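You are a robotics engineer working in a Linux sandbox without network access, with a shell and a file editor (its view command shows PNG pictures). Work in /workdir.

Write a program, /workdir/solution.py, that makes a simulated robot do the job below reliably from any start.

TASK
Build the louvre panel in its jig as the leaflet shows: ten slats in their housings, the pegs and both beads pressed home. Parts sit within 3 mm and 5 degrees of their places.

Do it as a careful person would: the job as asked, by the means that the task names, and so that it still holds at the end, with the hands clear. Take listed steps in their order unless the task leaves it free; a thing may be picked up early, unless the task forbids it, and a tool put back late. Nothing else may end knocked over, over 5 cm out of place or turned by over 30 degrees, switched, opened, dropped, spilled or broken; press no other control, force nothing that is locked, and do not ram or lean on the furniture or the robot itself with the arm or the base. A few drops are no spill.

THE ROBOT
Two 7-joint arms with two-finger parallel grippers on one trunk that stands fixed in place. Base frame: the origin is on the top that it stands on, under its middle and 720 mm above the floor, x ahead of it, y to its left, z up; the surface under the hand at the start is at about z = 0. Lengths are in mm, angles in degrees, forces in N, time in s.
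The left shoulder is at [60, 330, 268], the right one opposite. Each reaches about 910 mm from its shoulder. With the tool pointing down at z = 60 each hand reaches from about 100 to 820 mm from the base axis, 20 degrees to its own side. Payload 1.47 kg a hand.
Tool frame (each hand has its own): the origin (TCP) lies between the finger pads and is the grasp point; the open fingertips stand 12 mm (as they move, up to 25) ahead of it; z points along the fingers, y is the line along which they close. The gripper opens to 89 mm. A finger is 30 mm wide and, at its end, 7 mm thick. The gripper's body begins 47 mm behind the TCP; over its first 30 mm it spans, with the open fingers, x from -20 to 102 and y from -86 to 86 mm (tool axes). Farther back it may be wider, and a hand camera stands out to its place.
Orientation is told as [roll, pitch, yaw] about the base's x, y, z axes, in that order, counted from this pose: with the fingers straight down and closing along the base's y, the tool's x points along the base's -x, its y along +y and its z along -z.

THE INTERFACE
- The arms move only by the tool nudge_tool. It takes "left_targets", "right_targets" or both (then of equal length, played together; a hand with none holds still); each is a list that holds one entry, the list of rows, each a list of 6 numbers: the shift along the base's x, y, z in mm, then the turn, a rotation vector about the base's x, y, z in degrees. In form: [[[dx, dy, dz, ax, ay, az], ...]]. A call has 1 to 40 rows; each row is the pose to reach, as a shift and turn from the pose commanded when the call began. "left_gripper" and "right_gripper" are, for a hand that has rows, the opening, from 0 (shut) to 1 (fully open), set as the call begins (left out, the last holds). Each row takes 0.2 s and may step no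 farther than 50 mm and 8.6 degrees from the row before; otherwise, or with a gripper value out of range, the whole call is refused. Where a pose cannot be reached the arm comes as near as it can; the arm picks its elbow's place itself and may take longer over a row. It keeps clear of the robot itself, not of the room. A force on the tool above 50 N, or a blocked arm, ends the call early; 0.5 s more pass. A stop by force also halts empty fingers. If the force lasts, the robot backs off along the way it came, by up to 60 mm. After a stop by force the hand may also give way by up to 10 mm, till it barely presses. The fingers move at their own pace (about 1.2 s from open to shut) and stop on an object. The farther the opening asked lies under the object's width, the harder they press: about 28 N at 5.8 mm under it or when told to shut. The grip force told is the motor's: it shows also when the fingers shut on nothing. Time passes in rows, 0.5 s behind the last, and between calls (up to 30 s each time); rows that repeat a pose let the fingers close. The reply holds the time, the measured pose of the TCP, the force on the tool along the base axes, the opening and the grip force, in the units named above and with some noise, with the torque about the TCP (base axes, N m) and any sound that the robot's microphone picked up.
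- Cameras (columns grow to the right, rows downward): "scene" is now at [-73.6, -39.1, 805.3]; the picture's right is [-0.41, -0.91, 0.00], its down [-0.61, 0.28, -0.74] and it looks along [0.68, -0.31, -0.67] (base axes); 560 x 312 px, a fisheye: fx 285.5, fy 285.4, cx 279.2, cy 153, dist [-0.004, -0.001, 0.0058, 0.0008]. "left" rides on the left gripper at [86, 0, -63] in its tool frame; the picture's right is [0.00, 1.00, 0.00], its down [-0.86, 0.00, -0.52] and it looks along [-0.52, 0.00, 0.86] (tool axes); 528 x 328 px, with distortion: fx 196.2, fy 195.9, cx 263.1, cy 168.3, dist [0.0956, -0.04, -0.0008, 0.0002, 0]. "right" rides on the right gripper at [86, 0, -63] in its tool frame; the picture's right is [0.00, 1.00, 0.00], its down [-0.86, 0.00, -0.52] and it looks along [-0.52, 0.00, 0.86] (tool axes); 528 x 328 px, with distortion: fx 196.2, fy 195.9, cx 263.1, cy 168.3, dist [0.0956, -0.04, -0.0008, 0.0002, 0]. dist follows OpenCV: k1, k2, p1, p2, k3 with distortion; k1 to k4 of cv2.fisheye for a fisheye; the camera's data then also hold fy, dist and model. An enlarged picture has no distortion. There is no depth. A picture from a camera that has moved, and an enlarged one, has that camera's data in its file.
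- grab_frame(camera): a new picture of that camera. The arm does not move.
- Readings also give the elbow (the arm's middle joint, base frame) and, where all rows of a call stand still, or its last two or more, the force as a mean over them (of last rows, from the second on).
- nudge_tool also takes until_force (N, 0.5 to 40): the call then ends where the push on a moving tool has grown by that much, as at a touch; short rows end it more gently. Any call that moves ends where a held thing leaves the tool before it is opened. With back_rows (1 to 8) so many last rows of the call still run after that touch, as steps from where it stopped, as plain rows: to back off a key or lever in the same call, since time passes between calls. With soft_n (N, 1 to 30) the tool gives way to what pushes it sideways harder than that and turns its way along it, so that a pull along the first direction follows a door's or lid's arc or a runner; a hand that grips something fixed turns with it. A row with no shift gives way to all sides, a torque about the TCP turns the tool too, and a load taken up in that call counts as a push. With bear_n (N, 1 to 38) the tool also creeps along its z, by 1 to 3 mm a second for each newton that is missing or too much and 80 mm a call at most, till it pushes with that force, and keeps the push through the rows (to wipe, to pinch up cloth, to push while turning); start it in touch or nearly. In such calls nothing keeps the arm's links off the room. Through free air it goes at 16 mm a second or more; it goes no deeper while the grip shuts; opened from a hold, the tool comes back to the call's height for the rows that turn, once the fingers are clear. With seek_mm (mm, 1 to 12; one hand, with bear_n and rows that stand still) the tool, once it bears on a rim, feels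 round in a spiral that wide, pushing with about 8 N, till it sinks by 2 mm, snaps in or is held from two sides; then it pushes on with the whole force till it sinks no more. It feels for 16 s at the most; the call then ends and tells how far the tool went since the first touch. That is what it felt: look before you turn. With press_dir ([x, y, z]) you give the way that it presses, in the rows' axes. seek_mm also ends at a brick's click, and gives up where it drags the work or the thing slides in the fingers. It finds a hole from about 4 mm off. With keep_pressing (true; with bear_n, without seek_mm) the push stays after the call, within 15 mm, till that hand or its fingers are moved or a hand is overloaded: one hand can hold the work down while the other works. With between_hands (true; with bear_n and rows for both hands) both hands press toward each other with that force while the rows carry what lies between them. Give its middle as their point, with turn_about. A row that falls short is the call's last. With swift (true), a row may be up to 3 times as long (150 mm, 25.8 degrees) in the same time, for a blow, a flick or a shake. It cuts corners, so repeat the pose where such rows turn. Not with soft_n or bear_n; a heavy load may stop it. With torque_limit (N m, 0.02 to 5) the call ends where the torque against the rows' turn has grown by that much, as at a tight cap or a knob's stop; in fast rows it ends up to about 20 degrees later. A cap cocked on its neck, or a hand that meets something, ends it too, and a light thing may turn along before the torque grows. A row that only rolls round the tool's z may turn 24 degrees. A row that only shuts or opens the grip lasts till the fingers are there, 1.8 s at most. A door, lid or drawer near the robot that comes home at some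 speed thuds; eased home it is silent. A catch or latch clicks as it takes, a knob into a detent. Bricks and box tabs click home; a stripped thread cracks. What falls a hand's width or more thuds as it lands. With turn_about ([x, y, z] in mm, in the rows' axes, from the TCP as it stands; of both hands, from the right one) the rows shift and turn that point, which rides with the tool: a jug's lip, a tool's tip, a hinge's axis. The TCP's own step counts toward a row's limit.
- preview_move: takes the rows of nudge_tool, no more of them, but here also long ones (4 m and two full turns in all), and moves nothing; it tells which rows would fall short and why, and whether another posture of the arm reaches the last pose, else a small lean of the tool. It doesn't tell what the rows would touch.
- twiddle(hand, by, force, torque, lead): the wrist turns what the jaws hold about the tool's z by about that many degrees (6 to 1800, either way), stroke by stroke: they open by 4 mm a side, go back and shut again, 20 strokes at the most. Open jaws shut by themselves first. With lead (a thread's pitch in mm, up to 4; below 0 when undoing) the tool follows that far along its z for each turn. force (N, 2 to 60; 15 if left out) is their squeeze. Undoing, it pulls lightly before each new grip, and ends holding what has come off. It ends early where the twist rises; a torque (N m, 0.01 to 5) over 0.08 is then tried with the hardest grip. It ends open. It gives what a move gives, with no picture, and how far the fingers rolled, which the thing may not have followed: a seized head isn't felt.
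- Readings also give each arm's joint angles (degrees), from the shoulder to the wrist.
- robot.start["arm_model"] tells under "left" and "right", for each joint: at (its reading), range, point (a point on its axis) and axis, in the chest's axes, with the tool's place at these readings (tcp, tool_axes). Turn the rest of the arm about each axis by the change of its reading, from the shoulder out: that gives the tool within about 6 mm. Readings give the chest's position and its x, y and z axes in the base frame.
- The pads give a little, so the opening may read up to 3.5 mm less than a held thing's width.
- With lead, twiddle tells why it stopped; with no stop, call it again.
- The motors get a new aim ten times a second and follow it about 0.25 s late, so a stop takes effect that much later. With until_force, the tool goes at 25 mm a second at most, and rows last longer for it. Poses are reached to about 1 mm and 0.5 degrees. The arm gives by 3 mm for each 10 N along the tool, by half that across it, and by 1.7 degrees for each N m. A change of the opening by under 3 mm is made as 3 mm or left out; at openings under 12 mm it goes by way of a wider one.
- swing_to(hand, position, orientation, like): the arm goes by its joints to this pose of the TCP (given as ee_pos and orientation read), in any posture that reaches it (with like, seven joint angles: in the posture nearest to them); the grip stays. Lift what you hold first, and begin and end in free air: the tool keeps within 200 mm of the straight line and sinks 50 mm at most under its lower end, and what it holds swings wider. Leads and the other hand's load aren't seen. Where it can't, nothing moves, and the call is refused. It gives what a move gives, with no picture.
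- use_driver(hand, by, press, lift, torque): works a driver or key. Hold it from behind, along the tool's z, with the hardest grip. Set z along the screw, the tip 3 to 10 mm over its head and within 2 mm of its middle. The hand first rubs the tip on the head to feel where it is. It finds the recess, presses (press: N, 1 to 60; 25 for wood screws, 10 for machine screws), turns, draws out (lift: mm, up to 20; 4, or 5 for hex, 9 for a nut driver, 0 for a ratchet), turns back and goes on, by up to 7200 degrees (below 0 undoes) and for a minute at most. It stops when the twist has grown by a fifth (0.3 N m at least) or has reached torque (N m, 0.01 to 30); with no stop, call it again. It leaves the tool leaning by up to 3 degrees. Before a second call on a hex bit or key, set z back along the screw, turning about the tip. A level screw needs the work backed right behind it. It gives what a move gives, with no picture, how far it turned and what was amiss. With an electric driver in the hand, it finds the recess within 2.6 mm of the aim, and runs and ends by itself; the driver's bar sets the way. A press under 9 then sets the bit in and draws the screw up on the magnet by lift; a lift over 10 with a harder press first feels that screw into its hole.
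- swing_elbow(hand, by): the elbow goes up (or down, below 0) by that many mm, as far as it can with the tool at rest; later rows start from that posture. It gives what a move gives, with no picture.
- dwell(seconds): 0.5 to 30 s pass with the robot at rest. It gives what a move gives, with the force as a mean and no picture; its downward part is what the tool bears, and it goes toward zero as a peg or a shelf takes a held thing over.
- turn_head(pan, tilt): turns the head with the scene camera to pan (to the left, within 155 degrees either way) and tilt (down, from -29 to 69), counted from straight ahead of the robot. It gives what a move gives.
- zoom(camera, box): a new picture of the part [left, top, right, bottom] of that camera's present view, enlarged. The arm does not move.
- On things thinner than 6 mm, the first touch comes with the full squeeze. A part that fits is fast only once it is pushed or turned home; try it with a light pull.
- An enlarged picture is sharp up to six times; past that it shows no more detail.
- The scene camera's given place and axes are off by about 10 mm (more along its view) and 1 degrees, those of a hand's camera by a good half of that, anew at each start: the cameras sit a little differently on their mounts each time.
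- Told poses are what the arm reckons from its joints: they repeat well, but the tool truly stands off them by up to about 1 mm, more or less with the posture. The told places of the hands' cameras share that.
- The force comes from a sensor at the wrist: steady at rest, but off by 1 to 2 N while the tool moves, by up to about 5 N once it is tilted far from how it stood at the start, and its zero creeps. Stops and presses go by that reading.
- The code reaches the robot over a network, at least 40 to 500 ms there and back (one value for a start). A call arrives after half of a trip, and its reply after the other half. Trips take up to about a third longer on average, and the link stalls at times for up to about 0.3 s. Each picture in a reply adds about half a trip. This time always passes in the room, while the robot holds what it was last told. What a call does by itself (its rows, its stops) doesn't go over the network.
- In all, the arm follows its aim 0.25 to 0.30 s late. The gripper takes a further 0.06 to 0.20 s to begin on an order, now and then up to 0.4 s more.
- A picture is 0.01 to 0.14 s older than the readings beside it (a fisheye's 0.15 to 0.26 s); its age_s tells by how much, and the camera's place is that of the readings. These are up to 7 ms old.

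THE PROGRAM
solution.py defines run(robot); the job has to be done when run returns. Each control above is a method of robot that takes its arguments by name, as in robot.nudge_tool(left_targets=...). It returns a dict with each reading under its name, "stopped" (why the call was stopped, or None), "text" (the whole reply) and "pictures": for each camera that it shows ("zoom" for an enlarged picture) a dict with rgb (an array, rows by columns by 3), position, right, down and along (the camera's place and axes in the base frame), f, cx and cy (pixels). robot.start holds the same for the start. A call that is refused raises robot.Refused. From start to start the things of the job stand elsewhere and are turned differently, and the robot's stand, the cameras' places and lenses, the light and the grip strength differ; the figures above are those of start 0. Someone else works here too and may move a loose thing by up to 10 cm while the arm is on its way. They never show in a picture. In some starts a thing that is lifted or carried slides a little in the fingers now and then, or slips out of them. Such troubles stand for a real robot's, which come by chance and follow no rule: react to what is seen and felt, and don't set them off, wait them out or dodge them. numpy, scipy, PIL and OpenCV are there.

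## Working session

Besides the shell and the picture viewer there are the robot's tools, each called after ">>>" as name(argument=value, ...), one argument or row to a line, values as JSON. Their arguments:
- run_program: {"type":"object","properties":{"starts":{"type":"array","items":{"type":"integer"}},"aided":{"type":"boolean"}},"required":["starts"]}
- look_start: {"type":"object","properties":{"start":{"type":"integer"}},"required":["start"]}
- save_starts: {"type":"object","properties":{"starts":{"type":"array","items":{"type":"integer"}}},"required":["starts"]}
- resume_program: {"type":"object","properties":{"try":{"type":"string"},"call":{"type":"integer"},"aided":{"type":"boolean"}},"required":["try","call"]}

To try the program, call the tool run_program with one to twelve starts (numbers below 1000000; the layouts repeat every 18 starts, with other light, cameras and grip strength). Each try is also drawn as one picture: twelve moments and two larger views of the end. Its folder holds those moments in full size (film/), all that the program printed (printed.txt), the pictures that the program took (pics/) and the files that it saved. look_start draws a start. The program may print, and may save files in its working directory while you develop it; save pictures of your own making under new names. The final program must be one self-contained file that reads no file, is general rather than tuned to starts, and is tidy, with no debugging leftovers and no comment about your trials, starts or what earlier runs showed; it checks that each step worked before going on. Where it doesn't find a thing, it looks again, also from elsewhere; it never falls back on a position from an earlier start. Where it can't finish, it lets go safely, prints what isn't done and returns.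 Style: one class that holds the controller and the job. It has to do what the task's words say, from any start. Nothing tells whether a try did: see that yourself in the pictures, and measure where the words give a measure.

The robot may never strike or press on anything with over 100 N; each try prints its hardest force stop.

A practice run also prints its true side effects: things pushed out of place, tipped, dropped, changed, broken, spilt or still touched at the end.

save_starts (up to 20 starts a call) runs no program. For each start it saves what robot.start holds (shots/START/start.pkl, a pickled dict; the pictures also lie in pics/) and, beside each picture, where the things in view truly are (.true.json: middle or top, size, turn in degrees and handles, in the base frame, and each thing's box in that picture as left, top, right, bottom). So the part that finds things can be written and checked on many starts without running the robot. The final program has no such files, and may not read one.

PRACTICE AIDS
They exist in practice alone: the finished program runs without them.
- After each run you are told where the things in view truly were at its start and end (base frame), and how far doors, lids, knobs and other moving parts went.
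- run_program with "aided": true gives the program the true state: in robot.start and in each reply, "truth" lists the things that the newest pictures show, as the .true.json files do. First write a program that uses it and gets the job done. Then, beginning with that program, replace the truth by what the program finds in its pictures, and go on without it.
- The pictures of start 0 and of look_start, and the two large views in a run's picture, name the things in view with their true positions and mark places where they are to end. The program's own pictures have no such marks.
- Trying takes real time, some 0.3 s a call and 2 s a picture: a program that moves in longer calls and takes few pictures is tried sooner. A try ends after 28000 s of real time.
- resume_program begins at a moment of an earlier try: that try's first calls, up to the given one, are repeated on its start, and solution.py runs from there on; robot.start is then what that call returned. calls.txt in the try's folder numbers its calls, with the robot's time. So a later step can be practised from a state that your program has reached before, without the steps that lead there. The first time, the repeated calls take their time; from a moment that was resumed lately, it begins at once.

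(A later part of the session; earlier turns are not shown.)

```bash
cd /workdir; cat src/f_job.py
```

```text
    # Finding

    def put_jig(self, pose):
        for thing in [self.jig, *self.bench]:
            thing.pose = pose

    def set_up(self):
        """Finds the jig, learns from it how each camera sits on its hand, and takes stock of the parts."""
        for hand in OTHER:
            self.travel(hand, PARKS[hand], FULLY_OPEN)
        for x, y in product((500, 440, 560), (-130, 130, -330, 330)):
            views, found = self.look_down(x, y), Record(shape=LOADED_JIG, pose=None)
            if self.search(found, views, box((250, 750), (-700, 700), (14, 22))):
                if self.align([found], views, (10, 10, 10, 1, 1, 3), (6, 4, 2, 1, 0.5)) > self.FOUND:
                    self.put_jig(frame(found.pose[:3, 3] * (1, 1, 0), turn_of(found.pose) * Z))
                    if all(self.calibrate(hand) for hand in sorted(OTHER, key=lambda hand: hand != views[0].camera)):
                        self.parts = [Record(shape=form, pose=self.jig.pose @ pose, seat=None) for form, pose in SUPPLY]
                        self.take_stock()
                        return self.calibrate_head()
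                    self.put_jig(None)
        raise RuntimeError('the jig was not found')

    def calibrate(self, hand):
        """Fits the hand camera's mount to views of the jig from several sides; returns whether that worked."""
        views = []
        for x, height, yaw in ((-40, 150, 80), (0, 190, 0), (-40, 150, -80), (-40, 260, 0)):
            views += self.look_at(hand, apply(self.jig.pose, x * X), height, yaw)
        self.mount[hand] = np.eye(4)
        group = [self.jig, Record(shape=HINGE_STILE, pose=self.jig.pose @ HINGE_SEAT)]
        score = self.align(group, views, (20, 20, 0.01, 0.01, 0.01, 3), (10, 6, 4, 2, 1, 0.5, 0.5), mount=hand)
        self.put_jig(self.jig.pose)
        if score > self.FOUND:
            self.balance(views)
        return score > self.FOUND

    def calibrate_head(self):
        """Turns the head to the jig and fits its camera's mount to what it shows."""
        for hand in OTHER:
            self.park(hand)
        x, y, z = self.jig.pose[:3, 3] - self.overview['position']
        self.call('turn_head', pan=np.degrees(np.arctan2(y, x)), tilt=np.degrees(np.arctan2(-z, np.hypot(x, y))))
        self.overview = self.call('grab_frame', camera='scene')['pictures']['scene']
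        views, group, results = self.see_from_head(self.jig.pose[:3, 3]), [self.jig, *self.parts], []
        for x, y in product(range(-42, 43, 6), repeat=2):
            self.mount['scene'] = frame((x, y, 0))
            results.append((self.agreement(group[:3], views, 3), self.mount['scene']))
        self.mount['scene'] = max(results, key=lambda result: result[0])[1]
        self.align(group[:3], views, (0,) * 6, (4, 3, 2, 1, 0.7), mount='scene')
        self.balance(views)

    def take_stock(self):
        """Looks over the whole table, measures the loose parts and searches for those that aren't where expected."""
        places = apply(self.jig.pose, [(-20, 380, 0), (40, 250, 0), (-20, 40, 0), (40, -130, 0), (-20, -300, 0), (40, -430, 0)])
        views = [view for x, y, _ in places for view in self.look_down(x, y)]
        for part in self.loose():
            if part.pose is not None:
                self.align([part], views, LYING, (2, 1, 0.5))
                self.tell_apart(part, views)
                if self.agreement([part], views) < self.SEEN:
                    self.lose(part)
        hopeless = set()
        for part in self.loose():
            if part.pose is None and part.shape.name not in hopeless and not self.track_down(part, views, self.jig.pose @ TABLE):
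                hopeless.add(part.shape.name)

    def track_down(self, part, views, region):
        """Searches the views for a lost part and looks closely at what turns up; returns whether it is found."""
        form = part.shape
        places = [pose for other, pose in SUPPLY if other is form]
        places += [frame(out * seat.way) @ seat.pose for seat in SEATS for out in {0, seat.shorts[0]}
                   if seat.shape is form and not self.filled(seat)]
        twins = [thing.pose for thing in self.known() if thing.shape is form]
        hints = [pose for pose in [part.last, *(self.jig.pose @ places)] if not among(form, pose, twins, 15, 30)]
        for _ in range(3):
            if self.search(part, views, region, hints, part.phantoms) < self.SEEN:
                break
            seen, point = part.pose, part.pose[:3, 3]
            close = [view for yaw in (-75, 0, 75) for view in self.look_over(nearer(point), part, yaw)]
            if self.refit(part, close, (3,) * 6, self.slid(part)) > self.FOUND:
                self.tell_apart(part, close)
                return True
            part.phantoms.append(seen)
        part.pose = None
        return False

    def find(self, part):
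        """Looks for a lost part: round its last place, then over the whole table, then closely from place to place."""
        part.sought = True
        grid = apply(self.jig.pose, [(x, y, 20) for y in range(-450, 451, 180) for x in (-90, 110)])
        last = part.last[:3, 3] * (1, 1, 0) + 20 * Z
        for point in [last, None, *grid[np.argsort(norm(grid - last, axis=1))]]:
            if point is None:
                self.take_stock()
            else:
                height = 130 + part.shape.half.max() / 2
                views = [view for yaw in (-80, 0, 80) for view in self.look_at(nearer(point), point, height, yaw)]
                self.track_down(part, views, frame(point * (1, 1, 0)) @ box((-300, 300), (-300, 300), (-5, 100)))
            if part.pose is not None:
                return
        print(f'A {part.shape.name} is nowhere to be seen.')

    def track_frame(self, views, point):
        """Fits the jig with what is built into it to the views."""
        group = [self.jig] + [part for part in self.parts if part.seat]
        score = self.align(group, views, (2, 2, 0.01, 0.01, 0.01, 0.4), (2, 1, 0.5), frame(point))
        self.put_jig(self.jig.pose)
        return score

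    def track_load(self):
        """Measures how the held part sits in the fingers; returns the views of that hand.

        A hand sees a bar edge on, so whether that has swung or sunk is judged from the head.
        """
        part, hand, form = self.hold.part, self.hold.hand, self.hold.part.shape
        views, above = self.see(hand, *self.closely(part)), [] if form is PEG else self.see_from_head(part.pose[:3, 3])
        pads, before, borne_out = self.tool(hand) @ frame(18 * Z), part.pose, self.agreement([part], above)
        score = self.refit(part, views + above, (2, 0.3, 1.5, 0.3, 4, 0.3), pads @ IN_FINGERS @ inv(pads) @ before, pads)
        if above:
            if self.agreement([part], above) < borne_out + 0.08 or same(form, part.pose, before, 3, 2.5):
                part.pose = before
            score = self.align([part], views, (1.5 if form is SLAT else 0.2, 0.3, 0, 0.3, 0, 0.3), (1.5, 0.7), pads)
        self.hold.pose = inv(part.pose) @ self.tool(hand)
        if score < self.SEEN:
            raise RuntimeError(f'the {form.name} does not sit in the fingers as it should')
        return views

    def closely(self, part):
        """The points of a part that call for an enlarged picture."""
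        return [part.pose[:3, 3]] if part.shape is PEG else []

    def look_over(self, hand, part, yaw=0):
        """Views from just so high that they show the whole part."""
        return self.look_at(hand, part.pose[:3, 3], 80 + part.shape.half.max() / 2, yaw, self.closely(part))

    def slid(self, part):
        """Poses that a lying part may have slid to while it still looks much the same."""
        return SIDEWAYS @ part.pose if part.shape is PEG else part.pose @ LENGTHWISE

    # Handling

    def close_on(self, hold):
        """Shuts the fingers and checks that they have the part."""
        self.move(hold.hand, opening=0)
        if self.width(hold.hand) < 2 or hold.exact and abs(self.width(hold.hand) - hold.width) > 3:
            self.move(hold.hand, opening=hold.opening)
            self.move(hold.hand, backed(self.aim[hold.hand], 50), step=10)
            return False
        return True

    def pick(self, hold):
        """Takes a lying part, unless the close views show that it needs another plan."""
        hand, part, planned, views = hold.hand, hold.part, hold.part.pose, []
        for distance in (110, 45):
            self.travel(hand, backed(part.pose @ hold.pose, distance), hold.opening)
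            newest = self.see(hand, *self.closely(part))
            views += newest
            if part.shape.half[0] < 120:
                self.refit(part, views, LYING, self.slid(part))
            else:
                self.refit(part, views, (0.2, 3, 0.2, 0.3, 0.1, 2), self.slid(part), along(apply(part.pose, [[0 * X, X]]))[0])
            if self.agreement([part], newest) < self.SEEN:
                self.lose(part)
                raise RuntimeError(f'the {part.shape.name} is not where it was')
            if not same(part.shape, part.pose, planned, 8, 10):
                return
        goal, world = part.pose @ hold.pose, solid(self.known(part))
        self.move(hand, backed(goal, 35), step=10)
        grounded = gap(goal @ gripper(hold.width), world) < 2
        if self.move(hand, backed(goal, -2 * grounded), step=2.5, until_force=4):
            if (inv(goal) @ self.tool(hand))[2, 3] < min(-3, 6 - hold.depth):
                self.lose(part)
                raise RuntimeError(f'the fingers met something above the {part.shape.name}')
            self.move(hand, backed(self.aim[hand], 0.7))
        if not self.close_on(hold):
            self.lose(part)
            raise RuntimeError(f'the fingers missed the {part.shape.name}')
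        self.hold = Record(**{**vars(hold), 'pose': hold.pose @ frame((inv(goal) @ self.tool(hand))[2, 3] * Z)})
        edgeways = part.shape is SLAT and abs(part.pose[2, 2]) > 0.5
        self.shift(hand, 50 * (part.pose[:3, 2] * np.sign(part.pose[2, 2]) if edgeways else Z), step=9)
        if hold.exact and part.shape is not SLAT:
            self.track_load()

    def hand_over(self, taker):
        """Passes the held part to the other hand."""
        giver, part, hand = self.hold, self.hold.part, taker.hand
        pose, world = self.way_to_meet(giver, taker)[1], solid(self.known(part))
        boxes = np.concatenate([part.shape.boxes, swept(giver.pose, giver.width, [0]), swept(taker.pose, taker.opening, (0, 100))])
        while gap(pose @ boxes, world) < 18:
            pose = frame(10 * Z) @ pose
        self.travel(giver.hand, pose @ giver.pose)
        self.track_load()
        if self.way_to_meet(giver, taker)[0] == np.inf:
            return
        self.travel(hand, backed(part.pose @ taker.pose, 100), taker.opening)
        self.move(hand, backed(part.pose @ taker.pose, 40), step=10)
        views, tool = self.see(hand, *self.closely(part)), self.tool(hand)
        score = self.refit(part, views, (2, 2, 2, 1, 1, 1), tool @ SIDEWAYS @ inv(tool) @ part.pose)
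        goal = part.pose @ taker.pose
        self.move(hand, backed(goal, 40))
        reached = score > self.SEEN and not self.move(hand, goal, step=2.5, until_force=4)
        if not (reached and self.close_on(taker)):
            self.move(hand, backed(goal, 100), step=15)
            self.park(hand)
            raise RuntimeError(f'the {hand} hand could not take the {part.shape.name} over')
        self.hold = taker
        self.move(giver.hand, opening=giver.width + 14)
        self.move(giver.hand, backed(self.aim[giver.hand], 100), step=12)
        self.park(giver.hand)
        self.track_load()

    def release(self, opening, way):
        """Lets go of the held part and draws the hand back."""
        hand, self.hold = self.hold.hand, None
        self.move(hand, opening=opening)
        self.shift(hand, 55 * way, step=10)

    def lay_down(self):
        """Puts the held part on the nearest free spot of the board."""
        hold, form, world = self.hold, self.hold.part.shape, solid(self.known(self.hold.part))
        boxes = np.concatenate([form.boxes, hold.pose @ gripper(hold.width + 14)])
        shut = any(part.seat and part.shape is SLAT for part in self.parts)
        options = []
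        for x, y, yaw in product(range(-120, 181, 20), range(-420, 421, 30), (90, 180, 270)):
            pose = self.jig.pose @ frame((x, y, 0)) @ pointing(0 * Z, yaw) @ frame(turn=-turn_of(hold.pose))
            pose = frame((18 - extent(pose @ boxes)[0, 2]) * Z) @ pose
            over = abs(extent(inv(self.jig.pose @ BOARD.boxes[0]) @ pose @ form.boxes)[:, :2]).max() > 1
            cost = 80 * over + 50 * (shut and abs(x) < 130 and abs(y) < 220) + norm((pose - hold.part.pose)[:3, 3]) / 50
            room = gap(pose @ boxes, np.delete(world, np.nonzero(world[:, 2, 3] < 10), 0))
            options.append((cost + strain(hold.hand, pose @ hold.pose) - 4 * room, pose @ hold.pose))
        self.travel(hold.hand, frame(45 * Z) @ min(options, key=lambda option: option[0])[1])
        self.set_down()

    def set_down(self):
        """Lowers the held part till it rests and lets go."""
        hold = self.hold
        self.shift(hold.hand, -(extent(solid([hold.part]))[0, 2] + 5) * Z, step=2.5, until_force=3)
        self.release(hold.width + 14, Z)
        self.lose(hold.part)

    def drag(self, part):
        """Draws a part that the fingers cannot get round towards free room, with the shut fingertips on top of it."""
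        boxes, middle = solid([part]), part.pose[:3, 3]
        walls = np.array([wall for wall in solid(self.known(part)) if extent(wall[None])[1, 2] > extent(boxes)[0, 2] + 14])
        ways = sorted(ring(40, 8) @ [X, Y], key=lambda way: norm(middle + way - self.jig.pose[:3, 3]) / 20
                      - sum(gap(frame(share * way) @ boxes, walls) for share in (0.2, 1)))
        tools = [(hand, backed(pointing(middle, yaw), tip_reach(0))) for hand in OTHER for yaw in range(0, 360, 30)]
        hand, tool = min(tools, key=lambda option: strain(*option) - gap(option[1] @ gripper(0), walls))
        self.travel(hand, backed(tool, 45), 0)
        if self.move(hand, tool, step=2, until_force=3):
            self.shift(hand, -2.5 * Z)
            self.shift(hand, ways[self.drags % 5], step=3, until_force=12)
        self.drags += 1
        self.shift(hand, 60 * Z, step=15)

    def over(self, seat, distance):
        """The tool's pose that has the held part so far out of the seat."""
        return self.jig.pose @ frame(distance * seat.way) @ seat.pose @ self.hold.pose

    def way_out(self, seat):
        return self.jig.pose[:3, :3] @ seat.way

    def height(self, part, seat):
        """How far the part is from the end of its way into the seat."""
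        return (part.pose - self.jig.pose @ seat.pose)[:3, 3] @ self.way_out(seat)

    def entered(self, part, seat):
        """Whether both ends of the part are in line with the seat and far enough in."""
        home, ends = self.jig.pose @ seat.pose, np.outer(SIDES, part.shape.half * X)
        aside = np.cross(apply(part.pose, ends * np.sign(part.pose[:3, 0] @ home[:3, 0])) - apply(home, ends), self.way_out(seat))
        return self.height(part, seat) < seat.play and norm(aside, axis=1).max() < 4 and same(part.shape, part.pose, home, 50, 15)

    def spiral_in(self, seat, short):
        """Lowers the held part and, where it meets a rim, feels round for the way in.

        A peg that finds the rail's hole out of line draws the rail over the stile's hole.
        """
        part, hand = self.hold.part, self.hold.hand
        self.move(hand, self.over(seat, seat.hover))
        self.move(hand, self.over(seat, short - 2), step=2, until_force=5)
        if self.height(part, seat) > short + 2.5:
            self.move(hand, rest=10, bear_n=10, seek_mm=seat.seek, press_dir=(-self.way_out(seat)).tolist())
            height = self.height(part, seat)
            if height < short + 4 and not seat.snap:
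                self.move(hand, self.over(seat, short + 0.5), step=1, until_force=4)
            elif part.shape is PEG and height < seat.play and norm((self.over(seat, height) - self.tool(hand))[:3, 3]) > 2:
                self.shift(hand, 5 * Z)
                self.move(hand, self.over(seat, height + 5), step=1, until_force=10)
                self.move(hand, self.over(seat, short - 2), step=2, until_force=5)

    def sidle_in(self, seat, short):
        """Lowers a part that just fits between the stiles, stepping away from whichever end catches."""
        part, hand, aside = self.hold.part, self.hold.hand, frame(self.jig.pose[:3, :3] @ seat.aside)
        for _ in range(8):
            self.move(hand, aside @ self.over(seat, seat.hover), step=7, rest=2)
            idle = np.array(self.reading[hand + '_torque'])
            self.move(hand, aside @ self.over(seat, short - 2), step=2, until_force=5)
            if self.height(part, seat) < seat.play:
                if seat.aside.any():
                    self.move(hand, self.over(seat, self.height(part, seat) + 0.5), step=0.7, until_force=4)
                return
            self.shift(hand, -1.2 * self.way_out(seat), rest=3, until_force=10)
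            twist = (self.reading[hand + '_torque'] - idle) @ self.jig.pose[:3, 1]
            self.hold.pose = frame(0.8 * np.sign(twist) * X) @ self.hold.pose

    def insert(self, seat):
        """Lines the held part up over its seat, feels it in and lets go."""
        hold, part, hand = self.hold, self.hold.part, self.hold.hand
        hold.pose = self.way_to_seat(hold, seat, solid(self.known(part)), part.shape.alike)[1] @ hold.pose
        self.travel(hand, self.over(seat, seat.hover + 20))
        for distance in (seat.hover + 20, seat.hover):
            self.move(hand, self.over(seat, distance), step=7)
            if self.track_frame(self.track_load(), self.over(seat, 0)[:3, 3]) < self.SEEN:
                raise RuntimeError('the frame is not where it was')
            cost, _, short = self.way_to_seat(hold, seat, solid(self.known(part)), FLIPS[:1])
            if cost == np.inf:
                return
        self.snapped = self.balked = False
        (self.spiral_in if seat.seek else self.sidle_in)(seat, short)
        height = self.height(part, seat)
        if height > max(seat.play, short + 2.5) and not self.snapped:
            self.shift(hand, (seat.hover + 20 - height) * self.way_out(seat), step=7)
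            raise RuntimeError('it does not go in')
        self.release(seat.opening, self.way_out(seat))
        if seat.snap:
            part.pose = self.jig.pose @ frame(min(height, seat.play - 1) * seat.way) @ seat.pose
        else:
            self.check_seat(part, seat, hand)

    def check_seat(self, part, seat, hand):
        """Measures a part that should be in the seat."""
        views, axes = self.look_over(hand, part), frame(seat.pose[:3, 3], upright(seat.way))
        self.track_frame(views, part.pose[:3, 3])
        starts = self.jig.pose @ axes @ IN_SEAT @ inv(axes) @ seat.pose
        if self.refit(part, views, (1, 1, 4, 1, 1, 1), starts, self.jig.pose @ axes) < self.SEEN:
            self.lose(part)
            raise RuntimeError(f'the {part.shape.name} is not in its place')
        self.tell_apart(part, views)

    def press(self, part, seat, force):
        """Feels for the part's middle with shut fingers and presses on it if it has entered.

        Returns the hand and the height at which that ended.
        """
        way = self.way_out(seat)
        top = apply(self.jig.pose, seat.pose[:3, 3]) + way * (21 if part.shape is PEG else part.shape.half[2])
        tools = [(hand, backed(pointing(top, yaw, upright(way)), tip_reach(0))) for hand in OTHER
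                 for yaw in ((0, 180) if part.shape is SLAT else (90, 180, 270))]
        hand, tool = min(tools, key=lambda option: strain(*option) + norm(self.aim[option[0]][:3, 3] - top) / 100)
        self.travel(hand, backed(tool, seat.play + 35), 0)
        self.move(hand, backed(tool, seat.play + 12), step=10)
        touched = self.move(hand, backed(tool, -4), step=2, until_force=3)
        if touched and (self.tool(hand) - tool)[:3, 3] @ way < (3.5 if part.shape is BEAD else seat.play):
            self.move(hand, rest=20, bear_n=force, soft_n=2)
            self.move(hand, rest=5, bear_n=4, soft_n=2)
        height = (self.tool(hand) - tool)[:3, 3] @ way
        self.shift(hand, 75 * way, step=15)
        return hand, height

    def drive_home(self, part, seat):
        """Finishes a part that has entered its seat."""
        if seat.snap:
            height = self.press(part, seat, seat.snap)[1]
            if not (self.snapped or part.shape is PEG and -3 < height < 1):
                self.balked = True
                self.lose(part)
                raise RuntimeError('it did not snap in')
            if height > 2.5:
                raise RuntimeError('it is not home')
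        elif self.height(part, seat) > 2:
            self.check_seat(part, seat, self.press(part, seat, 6)[0])
            if not self.entered(part, seat) or self.height(part, seat) > 2:
                raise RuntimeError('it is not home')
        part.pose, part.seat, self.snapped = self.jig.pose @ seat.pose, seat, False

    # The job

    def advance(self, seat):
        """Takes the next step towards filling the seat."""
        if self.hold:
            holds = self.hold.exact and self.plan(self.hold.part, seat)
            if not holds:
                return self.lay_down()
            return self.hand_over(holds[1]) if len(holds) > 1 else self.insert(seat)
        parts = self.loose(seat.shape)
        for part in parts:
            if part.pose is None and not part.sought:
                return self.find(part)
        parts = [part for part in parts if part.pose is not None]
        for part in parts:
            if self.entered(part, seat) and not self.balked:
                return self.drive_home(part, seat)
        parts.sort(key=lambda part: norm((part.pose - self.jig.pose @ seat.pose)[:3, 3]) - 20 * part.pose[2, 3])
        for part in parts:
            if part.shape is PEG:
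                part.pose = along(apply(part.pose, [[0 * X, X + 1e-3 * Y]]))[0]
            holds = self.plan(part, seat)
            if holds:
                return self.pick(holds[0])
        chains = [chain for part in parts for chain in self.ways_to_pick(part, pinches(part.shape, part.pose))]
        if chains:
            return self.pick(min(chains, key=lambda chain: chain[0])[1][0])
        if parts:
            self.drag(parts[0])
        for part in self.loose(seat.shape):
            part.sought = False
            if part.pose is not None:
                self.lose(part)
        raise RuntimeError(f'no {seat.shape.name} can be taken')

    def fill(self, seat):
        """Works on the seat till it is filled or too much has gone wrong; returns whether it is filled."""
        troubles = 0
        for _ in range(40):
            if self.filled(seat) or troubles == 9:
                break
            try:
                self.advance(seat)
            except (RuntimeError, self.robot.Refused) as trouble:
                print(f'{seat.name}: {trouble}')
                troubles += 1
                if self.hold and troubles % 3 == 0:
                    with suppress(RuntimeError, self.robot.Refused):
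                        self.lay_down()
        return self.filled(seat)

    def inspect(self, seats):
        """Looks the seats over once more; a part that isn't seen at home there counts as loose again."""
        points = apply(self.jig.pose, [(0, -110, 30), (0, 110, 30)])
        views = [view for point in points for view in self.look_at(nearer(self.jig.pose[:3, 3]), point, 190)]
        self.track_frame(views, self.jig.pose[:3, 3])
        for part, seat in [(part, seat) for part in self.parts for seat in seats if part.seat is seat and not seat.snap]:
            home = part.pose
            if self.align([part], views, (1,) * 6, (1.5, 0.7)) > self.SEEN and same(part.shape, part.pose, home, 2, 4):
                part.pose = home
            else:
                part.pose, part.seat = home, None
                with suppress(RuntimeError):
                    self.check_seat(part, seat, nearer(home[:3, 3]))

    def complete(self, seats):
        """Fills the seats in their order and checks them; returns whether they all hold their parts."""
        if not all(self.fill(seat) for seat in seats):
            return False
        if not seats[-1].snap:
            self.inspect(seats)
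        return all(self.fill(seat) for seat in seats)

    def build(self):
        try:
            self.set_up()
            all(self.complete(seats) for seats in (SEATS[:4], SEATS[4:18], SEATS[18:]))
        except (RuntimeError, self.robot.Refused) as trouble:
            print(f'Stopped: {trouble}')
        for let_go in (self.lay_down, self.set_down):
            with suppress(RuntimeError, self.robot.Refused):
                if self.hold:
                    let_go()
        for hand in OTHER:
            with suppress(RuntimeError, self.robot.Refused):
                self.park(hand)
        missing = [seat.name for seat in SEATS if not self.filled(seat)]
        print('Not done: ' + ', '.join(missing) if missing else 'The panel is built.')


def run(robot):
    Louvre(robot).build()
```

```bash
cd /workdir; cat src/c_vision.py; cat dev/z_log.py dev/z_drop.py build.sh; cat runs/039_start64/printed.txt | head -20
```

```text
    # Seeing

    def see(self, hand, *points):
        """A view from the hand's camera, and an enlarged one of each point that it shows."""
        picture = self.call('grab_frame', camera=hand)['pictures'][hand]
        views = [self.make_view(hand, picture)]
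        size = np.array(picture['rgb'].shape[1::-1])
        for spot, inside in (self.project(views[0], point) for point in points):
            if inside:
                middle = (inv(views[0].lens) @ [*spot, 1])[:2] * picture['f'] + (picture['cx'], picture['cy'])
                corner = np.clip(middle - size / 7, 0, size * 5 / 7)
                enlarged = self.call('zoom', camera=hand, box=np.r_[corner, corner + size * 2 / 7].tolist())
                views.append(self.make_view(hand, enlarged['pictures']['zoom']))
        return views

    def see_from_head(self, point):
        """An enlarged view of the point from the head's camera."""
        wide = self.overview
        way = unit(point - wide['position']) @ np.c_[wide['right'], wide['down'], wide['along']]
        middle = unit(way[:2]) * np.arccos(way[2].clip(-1, 1)) * wide['f'] + (wide['cx'], wide['cy'])
        size = np.array(wide['rgb'].shape[1::-1])
        corner = np.clip(middle - 64, 0, size - 128)
        enlarged = self.call('zoom', camera='scene', box=np.r_[corner, corner + 128].tolist())
        return [self.make_view('scene', enlarged['pictures']['zoom'])]

    def make_view(self, camera, picture):
        """A picture without distortion, with what is needed to project into it."""
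        lens = np.array([[picture['f'], 0, picture['cx'] - 0.5],
                         [0, picture.get('fy', picture['f']), picture['cy'] - 0.5], [0, 0, 1]])
        image = np.asarray(picture['rgb'], np.float32)
        if np.any(picture.get('dist', 0)):
            finer = np.diag([1.4, 1.4, 1]) @ lens - [[0, 0, 0.09 * lens[0, 2]], [0, 0, 0.06 * lens[1, 2]], [0, 0, 0]]
            size = (int(image.shape[1] * 1.31), int(image.shape[0] * 1.34))
            maps = cv2.initUndistortRectifyMap(lens, np.array(picture['dist'], float), None, finer, size, cv2.CV_32FC1)
            image, lens = cv2.remap(image, *maps, cv2.INTER_CUBIC, borderMode=cv2.BORDER_REPLICATE), finer
        told = frame(picture['position'])
        told[:3, :3] = Rotation.from_matrix(np.c_[picture['right'], picture['down'], picture['along']]).as_matrix()
        hands = grown(np.concatenate([self.hand_boxes(hand)[:-1 if hand == camera else None] for hand in OTHER]), 2)
        return Record(camera=camera, image=cv2.GaussianBlur(image, (0, 0), 0.7), lens=lens, told=told, gripper=hands,
                      segments=None)

    def camera(self, view):
        return view.told @ self.mount[view.camera]

    def project(self, view, points):
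        """Pixels of the points, and whether each lies in the picture."""
        local = apply(inv(self.camera(view)), points) @ view.lens.T
        spots = local[..., :2] / np.maximum(local[..., 2:], 1)
        limits = np.array(view.image.shape[1::-1]) - 5
        return spots, (local[..., 2] > 20) & (spots > 4).all(-1) & (spots < limits).all(-1)

    def rays(self, view, spots):
        return np.insert(spots, 2, 1, axis=-1) @ (self.camera(view)[:3, :3] @ inv(view.lens)).T

    def tints(self, view, spots):
        """How much redder than green, how much greener than blue and how bright the picture is at these spots."""
        colours = sample(view.image, spots).clip(0)
        red, yellow = np.moveaxis(-np.diff(np.log(colours + 3)) - self.cast[view.camera], -1, 0)
        return np.array([red, yellow, colours[..., 1]])

    def visible(self, things, view):
        """For each thing, the edge samples that the view should show."""
        eye = self.camera(view)[:3, 3]
        boxes = np.concatenate([view.gripper, grown(solid(self.known(*things) + things), -0.4)])
        shown = []
        for thing in things:
            edges = thing.shape.edges
            points = apply(thing.pose, edges[:, 0])
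            keep = facing(edges, apply(inv(thing.pose), eye)) & self.project(view, points)[1]
            keep[keep] = first_hit(boxes, points[keep], eye) == 1
            shown.append(edges[keep])
        return shown

    def match(self, view, points, ways, reach):
        """For each edge sample: the way across it, how far off the picture's edge is, its quality, a pixel's size."""
        across = unit(np.cross(points - self.camera(view)[:3, 3], ways))
        spots = self.project(view, points)[0]
        slope = self.project(view, points + across)[0] - spots
        pixel = 1 / np.maximum(norm(slope, axis=1, keepdims=True), 1e-3)
        spread = np.maximum(reach, pixel)
        steps = np.linspace(-2.5, 2.5, 21)
        half = np.maximum(spread / 4, pixel)
        rise = 0
        for side in SIDES:
            rise += side * sample(view.image, spots[:, None] + slope[:, None] * (steps * spread + side * half)[..., None])
        contrast = norm(rise @ VIVID, axis=2)
        left, mid, right = contrast[:, :-2], contrast[:, 1:-1], contrast[:, 2:]
        offset = steps[1:-1] + 0.125 * (right - left) / np.maximum(2 * mid - left - right, 1e-3)
        quality = np.where((mid >= left) & (mid > right), mid ** 2 / (mid ** 2 + (12 + 16 * reach) ** 2) * np.exp(-offset ** 2 / 2), 0)
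        best = np.arange(len(points)), quality.argmax(1)
        return across, offset[best].clip(-3, 3) * spread[:, 0], quality[best], pixel[:, 0]

    def align(self, things, views, spread, reaches=(3, 2, 1, 0.5), axes=None, mount=None):
        """Moves the things as one till their edges lie on those in the views; returns how well they agree.

        spread is how far they may be off along and about the axes; with mount, that hand's camera is fitted too.
        """
        axes = frame(things[0].pose[:3, 3]) if axes is None else axes
        stiffness = np.maximum([*spread, *([6] * 3 + [0.7] * 3 if mount else [0] * 6)], 1e-4) ** -2.0
        total = np.zeros(12)
        for reach in reaches:
            shown = [self.visible(things, view) for view in views]
            for _ in range(3):
                rows, misses, weights = [np.zeros((0, 12))], [[]], [[]]
                for view, edges in zip(views, shown):
                    points = np.concatenate([apply(t.pose, e[:, 0]) for t, e in zip(things, edges)])
                    ways = np.concatenate([e[:, 1] @ t.pose[:3, :3].T for t, e in zip(things, edges)])
                    if len(points):
                        across, miss, quality, pixel = self.match(view, points, ways, reach)
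                        rows.append(np.c_[levers(axes, points, across), -levers(self.camera(view), points, across)])
                        misses.append(miss)
                        weights.append(quality / (pixel ** 2 + 0.5 + reach ** 2 / 4))
                rows, misses, weights = map(np.concatenate, (rows, misses, weights))
                step = np.linalg.solve((rows.T * weights) @ rows + np.diag(stiffness),
                                       (rows.T * weights) @ misses - stiffness * total)
                total += step
                change = axes @ frame(step[:3], step[3:6]) @ inv(axes)
                for thing in things:
                    thing.pose = change @ thing.pose
                if mount:
                    self.mount[mount] = self.mount[mount] @ frame(step[6:9], step[9:])
        return self.agreement(things, views)

    def agreement(self, things, views, reach=0.7):
        """From 0 to 1: how well the views show the things' edges and colours where they are thought to be."""
        found, expected = 0, 40
        for view in views:
            for thing, edges in zip(things, self.visible(things, view)):
                if len(edges):
                    spots = self.project(view, apply(thing.pose, inward(edges)))[0]
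                    right = thing.shape.colour(*self.tints(view, spots[None]))[0]
                    quality = self.match(view, apply(thing.pose, edges[:, 0]), edges[:, 1] @ thing.pose[:3, :3].T, reach)[2]
                    lengths = norm(edges[:, 1], axis=1) + 1
                    found += (quality * (0.2 + 0.8 * right)) @ lengths
                    expected += lengths.sum()
        return found / expected

    def clues(self, view, known, colour):
        """What a view shows of things that aren't known yet.

        That is its straight edges as pairs of rays, the nearness to them for eight directions, where it has the
        colour and where the fingers aren't in the way.
        """
        if view.segments is None:
            planes = view.image.mean(2), 128 + 2.5 * (view.image[..., 0] - view.image[..., 1])
            found = [cv2.createLineSegmentDetector().detect(plane.clip(0, 255).astype(np.uint8))[0] for plane in planes]
            view.segments = np.concatenate([np.zeros((0, 1, 4))] + [f for f in found if f is not None]).reshape(-1, 2, 2)
        camera, size = self.camera(view), view.image.shape[:2]
        grid = np.moveaxis(np.indices(size)[::-1], 0, -1)
        coarse = self.rays(view, grid[3::6, 3::6])
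        clear = first_hit(view.gripper, camera[:3, 3] + 400 * coarse.reshape(-1, 3), camera[:3, 3]) == 1
        clear = cv2.resize(clear.reshape(coarse.shape[:2]).astype(np.float32), size[::-1]) > 0.9
        tinted = (colour(*self.tints(view, grid)) & clear).astype(np.float32)
        starts, ways = view.segments[:, :1], np.diff(view.segments, axis=1)
        beside = [starts + ways * [[0.2], [0.5], [0.8]] + 2.5 * side * unit(ways)[..., ::-1] * [1, -1] for side in SIDES]
        segments = view.segments[np.any([sample(tinted, spots).sum(1) > 1.5 for spots in beside], 0)]
        blank = np.ones((8, *size), np.uint8)

        def draw(strokes, slack, value, width):
            for (a, b), layers in zip(strokes.round().astype(int), heading(strokes[:, 1] - strokes[:, 0], slack).T):
                for layer in set(layers):
                    cv2.line(blank[layer], a, b, value, width)

        draw(segments, 0.4, 0, 1)
        for thing, edges in zip(known, self.visible(known, view)):
            draw(self.project(view, apply(thing.pose, edges[:, :1] + edges[:, 1:2] * [[-0.6], [0.6]]))[0], 0.9, 1, 4)
        near = np.exp(-np.array([cv2.distanceTransform(layer, cv2.DIST_L2, 3).clip(0, 20) for layer in blank]) ** 2 / 12)
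        return Record(view=view, rays=self.rays(view, segments), near=near, clear=clear,
                      tinted=cv2.dilate(tinted, np.ones((3, 3))))

    def support(self, clue, points, ways):
        """For edge samples: how near they lie to a clue's edge of their direction, and whether they are in view."""
        spots, inside = self.project(clue.view, points)
        layer = heading(self.project(clue.view, points + unit(ways))[0] - spots)[0]
        column, row = np.moveaxis((spots * inside[..., None] + 0.5).astype(int), -1, 0)
        return clue.near[layer, row, column], inside & clue.clear[row, column]

    def lines(self, form, clue, clues, region):
        """Lines in space that could be long edges of the shape: one view's edges, lifted to where the others see them."""
        eye, rays = self.camera(clue.view)[:3, 3], clue.rays[(clue.rays[..., 2] < -0.2).all(1)]
        levels = np.array(list(product(np.arange(3, 90, 6), repeat=2)))
        ends = eye + rays[:, None] * ((levels - eye[2]) / rays[:, None, :, 2])[..., None]
        ways = ends[:, :, 1] - ends[:, :, 0]
        lengths, rise = norm(ways, axis=2) / form.half.max() / 2, abs(unit(ways)[..., 2])
        able = (lengths > 0.25) & (lengths < 1.15) & (rise < 0.7) & (abs(apply(inv(region), ends)) < 1).all((2, 3))
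        points = ends[able][:, :1] + ways[able][:, None] * np.linspace(0.1, 0.9, 5)[:, None]
        scores = np.where(able, 0.5 - 0.3 * rise, -9)
        for other in clues:
            value, inside = self.support(other, points, ways[able][:, None])
            scores[able] += 9 * (value.mean(1).clip(0, 0.6) - 0.6) if other is clue else ((value - 0.4) * inside).mean(1)
        best = np.arange(len(rays))[:, None], np.argsort(-scores, 1)[:, :3]
        worth = (scores[best].clip(-1, 1) * lengths[best]).ravel()
        return ends[best].reshape(-1, 2, 3)[np.argsort(-worth)[:min(60, (worth > 0).sum())]]

    def heads(self, clues, region, known):
        """Poses at the points in space that could be a peg's head, as the views agree on its colour there."""
        ranges = [np.arange(-1, 1, 4 / half) for half in norm(region[:3, :3], axis=0)]
        points = apply(region, np.stack(np.meshgrid(*ranges), -1).reshape(-1, 3))
        votes = np.zeros(len(points))
        for clue in clues:
            spots, inside = self.project(clue.view, points)
            column, row = (spots[inside] + 0.5).astype(int).T
            votes[inside] += (cv2.GaussianBlur(clue.tinted, (0, 0), 3)[row, column] - 0.25) * clue.clear[row, column]
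        taken, heads = [apply(t.pose, x * X) for t in known if t.shape is PEG for x in (-15, -5, 5, 15)], []
        for point in points[np.argsort(-votes)[:5000]]:
            if len(heads) < 40 and all(norm(point - other) > 8 for other in taken + heads):
                heads.append(point)
        return np.array([frame(point) for point in heads])

    def rank(self, form, poses, clues, count):
        """The poses in the order of their support, judged by about that many edge samples."""
        run = np.cumsum(norm(form.edges[:, 1], axis=1))
        edges = form.edges[np.unique(np.searchsorted(run, np.linspace(0, run[-1], count)))]
        scores = np.zeros(len(poses))
        for clue, first in product(clues, range(0, len(poses), 4000)):
            turns, places = poses[first:first + 4000, :3, :3], poses[first:first + 4000, None, :3, 3]
            points, ways, inner = (v @ turns.transpose(0, 2, 1) for v in (edges[:, 0], edges[:, 1], inward(edges)))
            value, inside = self.support(clue, points + places, ways)
            value = value + sample(clue.tinted, self.project(clue.view, inner + places)[0]) - 1.1
            eyes = ((self.camera(clue.view)[:3, 3] - places) @ turns)[:, 0]
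            scores[first:first + 4000] += (value * inside * facing(edges, eyes)).sum(1)
        return poses[np.argsort(-scores)]

    def search(self, thing, views, region, hints=(), phantoms=()):
        """Looks for the thing at the hints and in the region, but not at the phantoms; returns the best agreement."""
        form, thing.pose = thing.shape, None
        known = self.known()
        clues = [self.clues(view, known, form.colour) for view in views]
        if form is PEG:
            poses = self.heads(clues, region, known)
        else:
            poses = along(np.concatenate([self.lines(form, clue, clues, region) for clue in clues]))
        poses = (poses[:, None] @ form.leads).reshape(-1, 4, 4)
        poses = self.rank(form, self.rank(form, poses, clues, 24)[:2000], clues, 150)
        world, tried, results = solid(known), [], [(0, None)]
        for pose in [*hints, *poses[:600]]:
            crowd = [other for other in tried if norm(other[:3, 3] - pose[:3, 3]) < form.half.max() / 2]
            if len(tried) == 16 + len(hints) or len(crowd) == 6 or among(form, pose, crowd, 6, 12):
                continue
            if any(pose is hint for hint in hints) or gap(pose @ form.boxes, world) > -8:
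                tried.append(pose)
                thing.pose = pose
                score = self.align([thing], views, [8] * 6, (3, 1.5, 0.7))
                rests = not known or -3 < gap(solid([thing]), world) < 5 or among(form, thing.pose, hints, 7, 8)
                if rests and not among(form, thing.pose, phantoms, 8, 20):
                    results.append((score, thing.pose))
        score, thing.pose = max(results, key=lambda result: result[0])
        return score

    def refit(self, part, views, spread, starts, axes=None):
        """Aligns the part, also from those of the starts that the views favour; returns the agreement."""
        results = [(self.align([part], views, spread, axes=axes) + 0.05, part.pose)]
        promises = []
        for part.pose in starts:
            promises.append(self.agreement([part], views, 1.5))
        for part.pose in starts[np.argsort(promises)[-3:]]:
            results.append((self.align([part], views, spread, (2, 1, 0.5), axes), part.pose))
        part.pose = max(results, key=lambda result: result[0])[1]
        return self.agreement([part], views)

    def tell_apart(self, part, views):
        """Settles which way round a frame member or a bead lies, as its outline is much the same each way."""
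        form = part.shape
        if form is STILE or form is RAIL or form is BEAD:
            results, world, middle = [], solid(self.known(part)), frame((0, 0, 4 if form is BEAD else 0))
            for part.pose in part.pose @ middle @ FLIPS[:4 // len(form.alike)] @ inv(middle):
                score = self.align([part], views, (0.5,) * 6, (1.5, 0.7))
                odds = self.pins_seen(part, views) / 5 if form is BEAD else -float(gap(solid([part]), world) < -8)
                results.append((score + odds, part.pose))
            part.pose = max(results, key=lambda result: result[0])[1]

    def pins_seen(self, bead, views):
        """How much more often than not the views show a bead's dark pins, where these would be in plain sight."""
        votes = 0
        for view, x in product(views, (-100, 100)):
            eye = self.camera(view)[:3, 3]
            points = apply(bead.pose, [(x + dx, y, -4) for dx in range(-18, 19) for y in range(-4, 5)])
            spots, inside = self.project(view, points)
            turned_to_it = unit(points[0] - eye) @ bead.pose[:3, 2] > 0.4
            if turned_to_it and inside.all() and first_hit(view.gripper, points, eye).min() == 1:
                red, _, level = self.tints(view, spots[None])
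                votes += 1 if ((red > 0.28) & (level < 0.6 * np.median(level))).any() else -1
        return votes

    def balance(self, views):
        """Takes the cameras' colour cast from the bare board beside the packer."""
        points = apply(self.jig.pose, [(x, y, 15) for x in (72, 90) for y in range(-130, 131, 20)])
        tints = []
        for view in views:
            spots, inside = self.project(view, points)
            tints.append(self.tints(view, spots[None])[:2, 0, inside])
        self.cast[views[0].camera] += np.clip(np.median(np.hstack(tints), axis=1) - (0.19, 0.15), -0.1, 0.1)


# ---- development only ----
import sys, time, functools, traceback, pickle
np.set_printoptions(precision=1, suppress=True, linewidth=220)
_depth = [0]
def _six(T): return np.r_[T[:3, 3], turn_of(T)]
def _say(*a): print(' ' * _depth[0] + ' '.join(str(x) for x in a), file=_LOG)
def _true(self, part):
    ts = [t for t in getattr(self, '_truth', []) if part.shape.name.split()[-1] in t['name'] and (('hinge' in t['name']) == ('hinge' in part.shape.name))]
    if not ts or part.pose is None: return ''
    t = min(ts, key=lambda t: norm(np.array(t['centre']) - part.pose[:3, 3]))
    return 'err %s yaw %s tilt %s' % (part.pose[:3, 3] - t['centre'], t.get('yaw'), t.get('tilt'))
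def _desc(x):
    if isinstance(x, Record):
        if hasattr(x, 'hand') and hasattr(x, 'part'): return '%s %s %s w%.0f o%.0f of %s' % (x.hand, 'grip' if x.exact else 'PINCH', _six(x.pose @ DOWN), x.width, x.opening, _desc(x.part))
        if hasattr(x, 'hover'): return x.name
        if hasattr(x, 'shape'): return '%s@%s' % (x.shape.name, None if x.pose is None else _six(x.pose))
        return '.'
    if isinstance(x, list): return '[%d]' % len(x)
    if isinstance(x, np.ndarray): return str(_six(x)) if x.shape == (4, 4) else (str(x) if x.size < 7 else '..')
    if isinstance(x, float): return '%.2f' % x
    return str(x)
def _wrap(name, before=True, after=None):
    f = getattr(Louvre, name)
    @functools.wraps(f)
    def g(self, *a, **k):
        if before: _say('>', name, *map(_desc, a), 't=%.0f' % self.reading['clock'])
        _depth[0] += 1; t0 = time.process_time()
        try: r = f(self, *a, **k)
        except RuntimeError as e:
            if before: _say('!!', name, e)
            raise
        finally: _depth[0] -= 1
        if after: after(self, r, time.process_time() - t0, *a, **k)
        return r
    setattr(Louvre, name, g)
for _n in ('pick', 'hand_over', 'insert', 'lay_down', 'press', 'find', 'fill', 'drag'): _wrap(_n)
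_wrap('calibrate', True, lambda s, r, t, h: _say('mount', r, _six(s.mount[h]), 'jig', _six(s.jig.pose), 'cast', s.cast[h] * 100))
_wrap('calibrate_head', False, lambda s, r, t: _say('head', _six(s.mount['scene']), s.cast['scene'] * 100, '%.1fs' % t))
_wrap('search', False, lambda s, r, t, p, v, *a: _say('search %.2f' % r, _desc(p), _true(s, p) if p.shape is not LOADED_JIG else '', '%.1fs' % t))
_wrap('refit', False, lambda s, r, t, p, v, *a: _say('refit %.2f last %.2f' % (r, s.agreement([p], v[-1:])), _desc(p), _true(s, p), '#%d' % s._calls))
_wrap('track_load', False, lambda s, r, t: _say(' held', _six(s.hold.pose @ DOWN)))
_wrap('track_frame', False, lambda s, r, t, *a: _say('frame %.2f' % r, np.round(_six(s.jig.pose)[[0, 1, 5]], 2).tolist()))
_wrap('take_stock', True, lambda s, r, t: _say('stock missing', [p.shape.name for p in s.loose() if p.pose is None], '%.1fs' % t))
_wrap('inspect', True, lambda s, r, t, seats: _say('unfilled', [x.name for x in seats if not s.filled(x)]))
_wrap('plan', False, lambda s, r, t, p, seat: (len(r) != 1 or t > 2) and _say('plan', _desc(p), '%.1fs' % t, *['\n      %s %s w%.0f' % (h.hand, _six(h.pose @ DOWN), h.width) for h in r]))
_wrap('check_seat', False, lambda s, r, t, p, seat, h: _say('height %.1f' % s.height(p, seat), s.entered(p, seat), 'yaw %.0f' % turn_of(p.pose)[2]))
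def _called(s, r, t, control, **k):
    s._calls = getattr(s, '_calls', 0) + 1
    if r.get('truth') is not None and control == 'grab_frame': s._truth = r['truth']
    if control == 'swing_to': _say('SWING', k['hand'], r[k['hand'] + '_joint angles'], r['stopped'])
    if control == 'nudge_tool':
        h = 'left' if 'left_targets' in k else 'right'
        J = np.round(r[h + '_joint angles']).astype(int)
        extra = [l for l in r['text'].split('\n') if not l.startswith(('left', 'right', 'chest', 'head', 'clock', 'stopped'))]
        opts = {a: b for a, b in k.items() if a in ('until_force', 'bear_n', 'seek_mm')}
        if opts or r['stopped'] or extra or J[1] > 49 or J[5] < 12 or abs(J[6]) > 165 or k.get(h + '_gripper') == 0:
            _say('.', '#%d' % s._calls, h[0], opts or '', r[h + '_ee_pos'], 'F', r[h + '_contact_force'], 'T', r[h + '_torque'], 'w', r[h + '_grip_width'], 'J', J.tolist(),
                 (r['stopped'] or '').replace('stopped in ', '').replace('the force on the tool changed by as much as was asked', 'TOUCH')[:70], extra or '')
_wrap('call', False, _called)
_pics = [0]
def _made(s, r, t, *a): r.index = _pics[0]; _pics[0] += 1
_wrap('make_view', False, _made)
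_FORMS = [HINGE_STILE, STILE, RAIL, SLAT, BEAD, PEG]
def _dumping(name):
    f = getattr(Louvre, name)
    def g(self, part, views, *a, **k):
        if self.parts and any(part is p for p in self.parts):
            with open('dump.pkl', 'ab') as out:
                pickle.dump(dict(name=name, call=self._calls, mount=self.mount, cast=self.cast, jig=self.jig.pose, part=[p is part for p in self.parts].index(True),
                                 parts=[(p.pose, p.seat and p.seat.name) for p in self.parts], views=[(v.camera, v.index, v.gripper.astype(np.float32)) for v in views],
                                 args=a[:1], pose=part.pose, truth=getattr(self, '_truth', None), held=bool(self.hold)), out)
        return f(self, part, views, *a, **k)
    setattr(Louvre, name, g)
_dumping('search'); _dumping('refit')
def run(robot):
    global _LOG
    _LOG = open('log.txt', 'w', buffering=1)
    if 'scene' not in robot.start.get('pictures', {}) or 'left_ee_pos' not in robot.start:
        robot.start = {**robot.dwell(seconds=0.5), 'pictures': {'scene': None}}
    L = Louvre(robot)
    try: _main(L)
    except Exception:
        traceback.print_exc(file=_LOG); print(traceback.format_exc()[-600:])
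    _say('END t=%.0f calls %d cpu %.0f' % (L.reading['clock'], L._calls, time.process_time()))
def _main(L): L.build()
import random
_rng = random.Random()
_P = {'closing stile': 0.4, 'rail': 0.4, 'peg': 0.45, 'slat': 0.45, 'bead': 0.6, 'hinge stile': 0}
_call0 = Louvre.call
def _call(self, control, **k):
    h = self.hold and self.hold.hand
    if control == 'nudge_tool' and h and h + '_targets' in k and len(k) == 1:
        rows, part = k[h + '_targets'][0], self.hold.part
        if not hasattr(self.hold, 'fuse'):
            part.drops = getattr(part, 'drops', 0)
            self.hold.fuse = _rng.randint(4, 36) if _rng.random() < _P[part.shape.name] * 0.5 ** part.drops else 1e9
        if self.hold.fuse <= len(rows):
            part.drops += 1
            _call0(self, control, **{h + '_targets': [rows[:max(self.hold.fuse, 1)]]})
            _say('DROP', _desc(part))
            _call0(self, control, **{h + '_targets': [[[0] * 6] * 2], h + '_gripper': min((self.width(h) + 14) / 88.8, 1)})
            return {**self.reading, 'stopped': 'the held thing left the tool'}
        self.hold.fuse -= len(rows)
    return _call0(self, control, **k)
Louvre.call = _call
#!/bin/bash
# build.sh [extra dev files...]
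cd /workdir; cat src/[a-y]_*.py "$@" > solution.py; python3 -c "import solution" && wc -l solution.py; rm -rf __pycache__
Stopped: the left hand fell short
Not done: hinge stile, closing stile, rail 1, rail 2, peg 1, peg 2, peg 3, peg 4, slat 1, slat 2, slat 3, slat 4, slat 5, slat 6, slat 7, slat 8, slat 9, slat 10, bead 1, bead 2
```

>>> save_starts(
  starts=[64,46,28,82,100,118,136,154,172,190,208,226],
)

```text
shots/64: start.pkl, pics/000_scene.true.json, pics/000_right.true.json, pics/000_left.true.json
shots/46: start.pkl, pics/000_scene.true.json, pics/000_right.true.json, pics/000_left.true.json
shots/28: start.pkl, pics/000_scene.true.json, pics/000_right.true.json, pics/000_left.true.json
shots/82: start.pkl, pics/000_scene.true.json, pics/000_right.true.json, pics/000_left.true.json
shots/100: start.pkl, pics/000_scene.true.json, pics/000_right.true.json, pics/000_left.true.json
shots/118: start.pkl, pics/000_scene.true.json, pics/000_right.true.json, pics/000_left.true.json
shots/136: start.pkl, pics/000_scene.true.json, pics/000_right.true.json, pics/000_left.true.json
shots/154: start.pkl, pics/000_scene.true.json, pics/000_right.true.json, pics/000_left.true.json
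shots/172: start.pkl, pics/000_scene.true.json, pics/000_right.true.json, pics/000_left.true.json
shots/190: start.pkl, pics/000_scene.true.json, pics/000_right.true.json, pics/000_left.true.json
shots/208: start.pkl, pics/000_scene.true.json, pics/000_right.true.json, pics/000_left.true.json
shots/226: start.pkl, pics/000_scene.true.json, pics/000_right.true.json, pics/000_left.true.json
```

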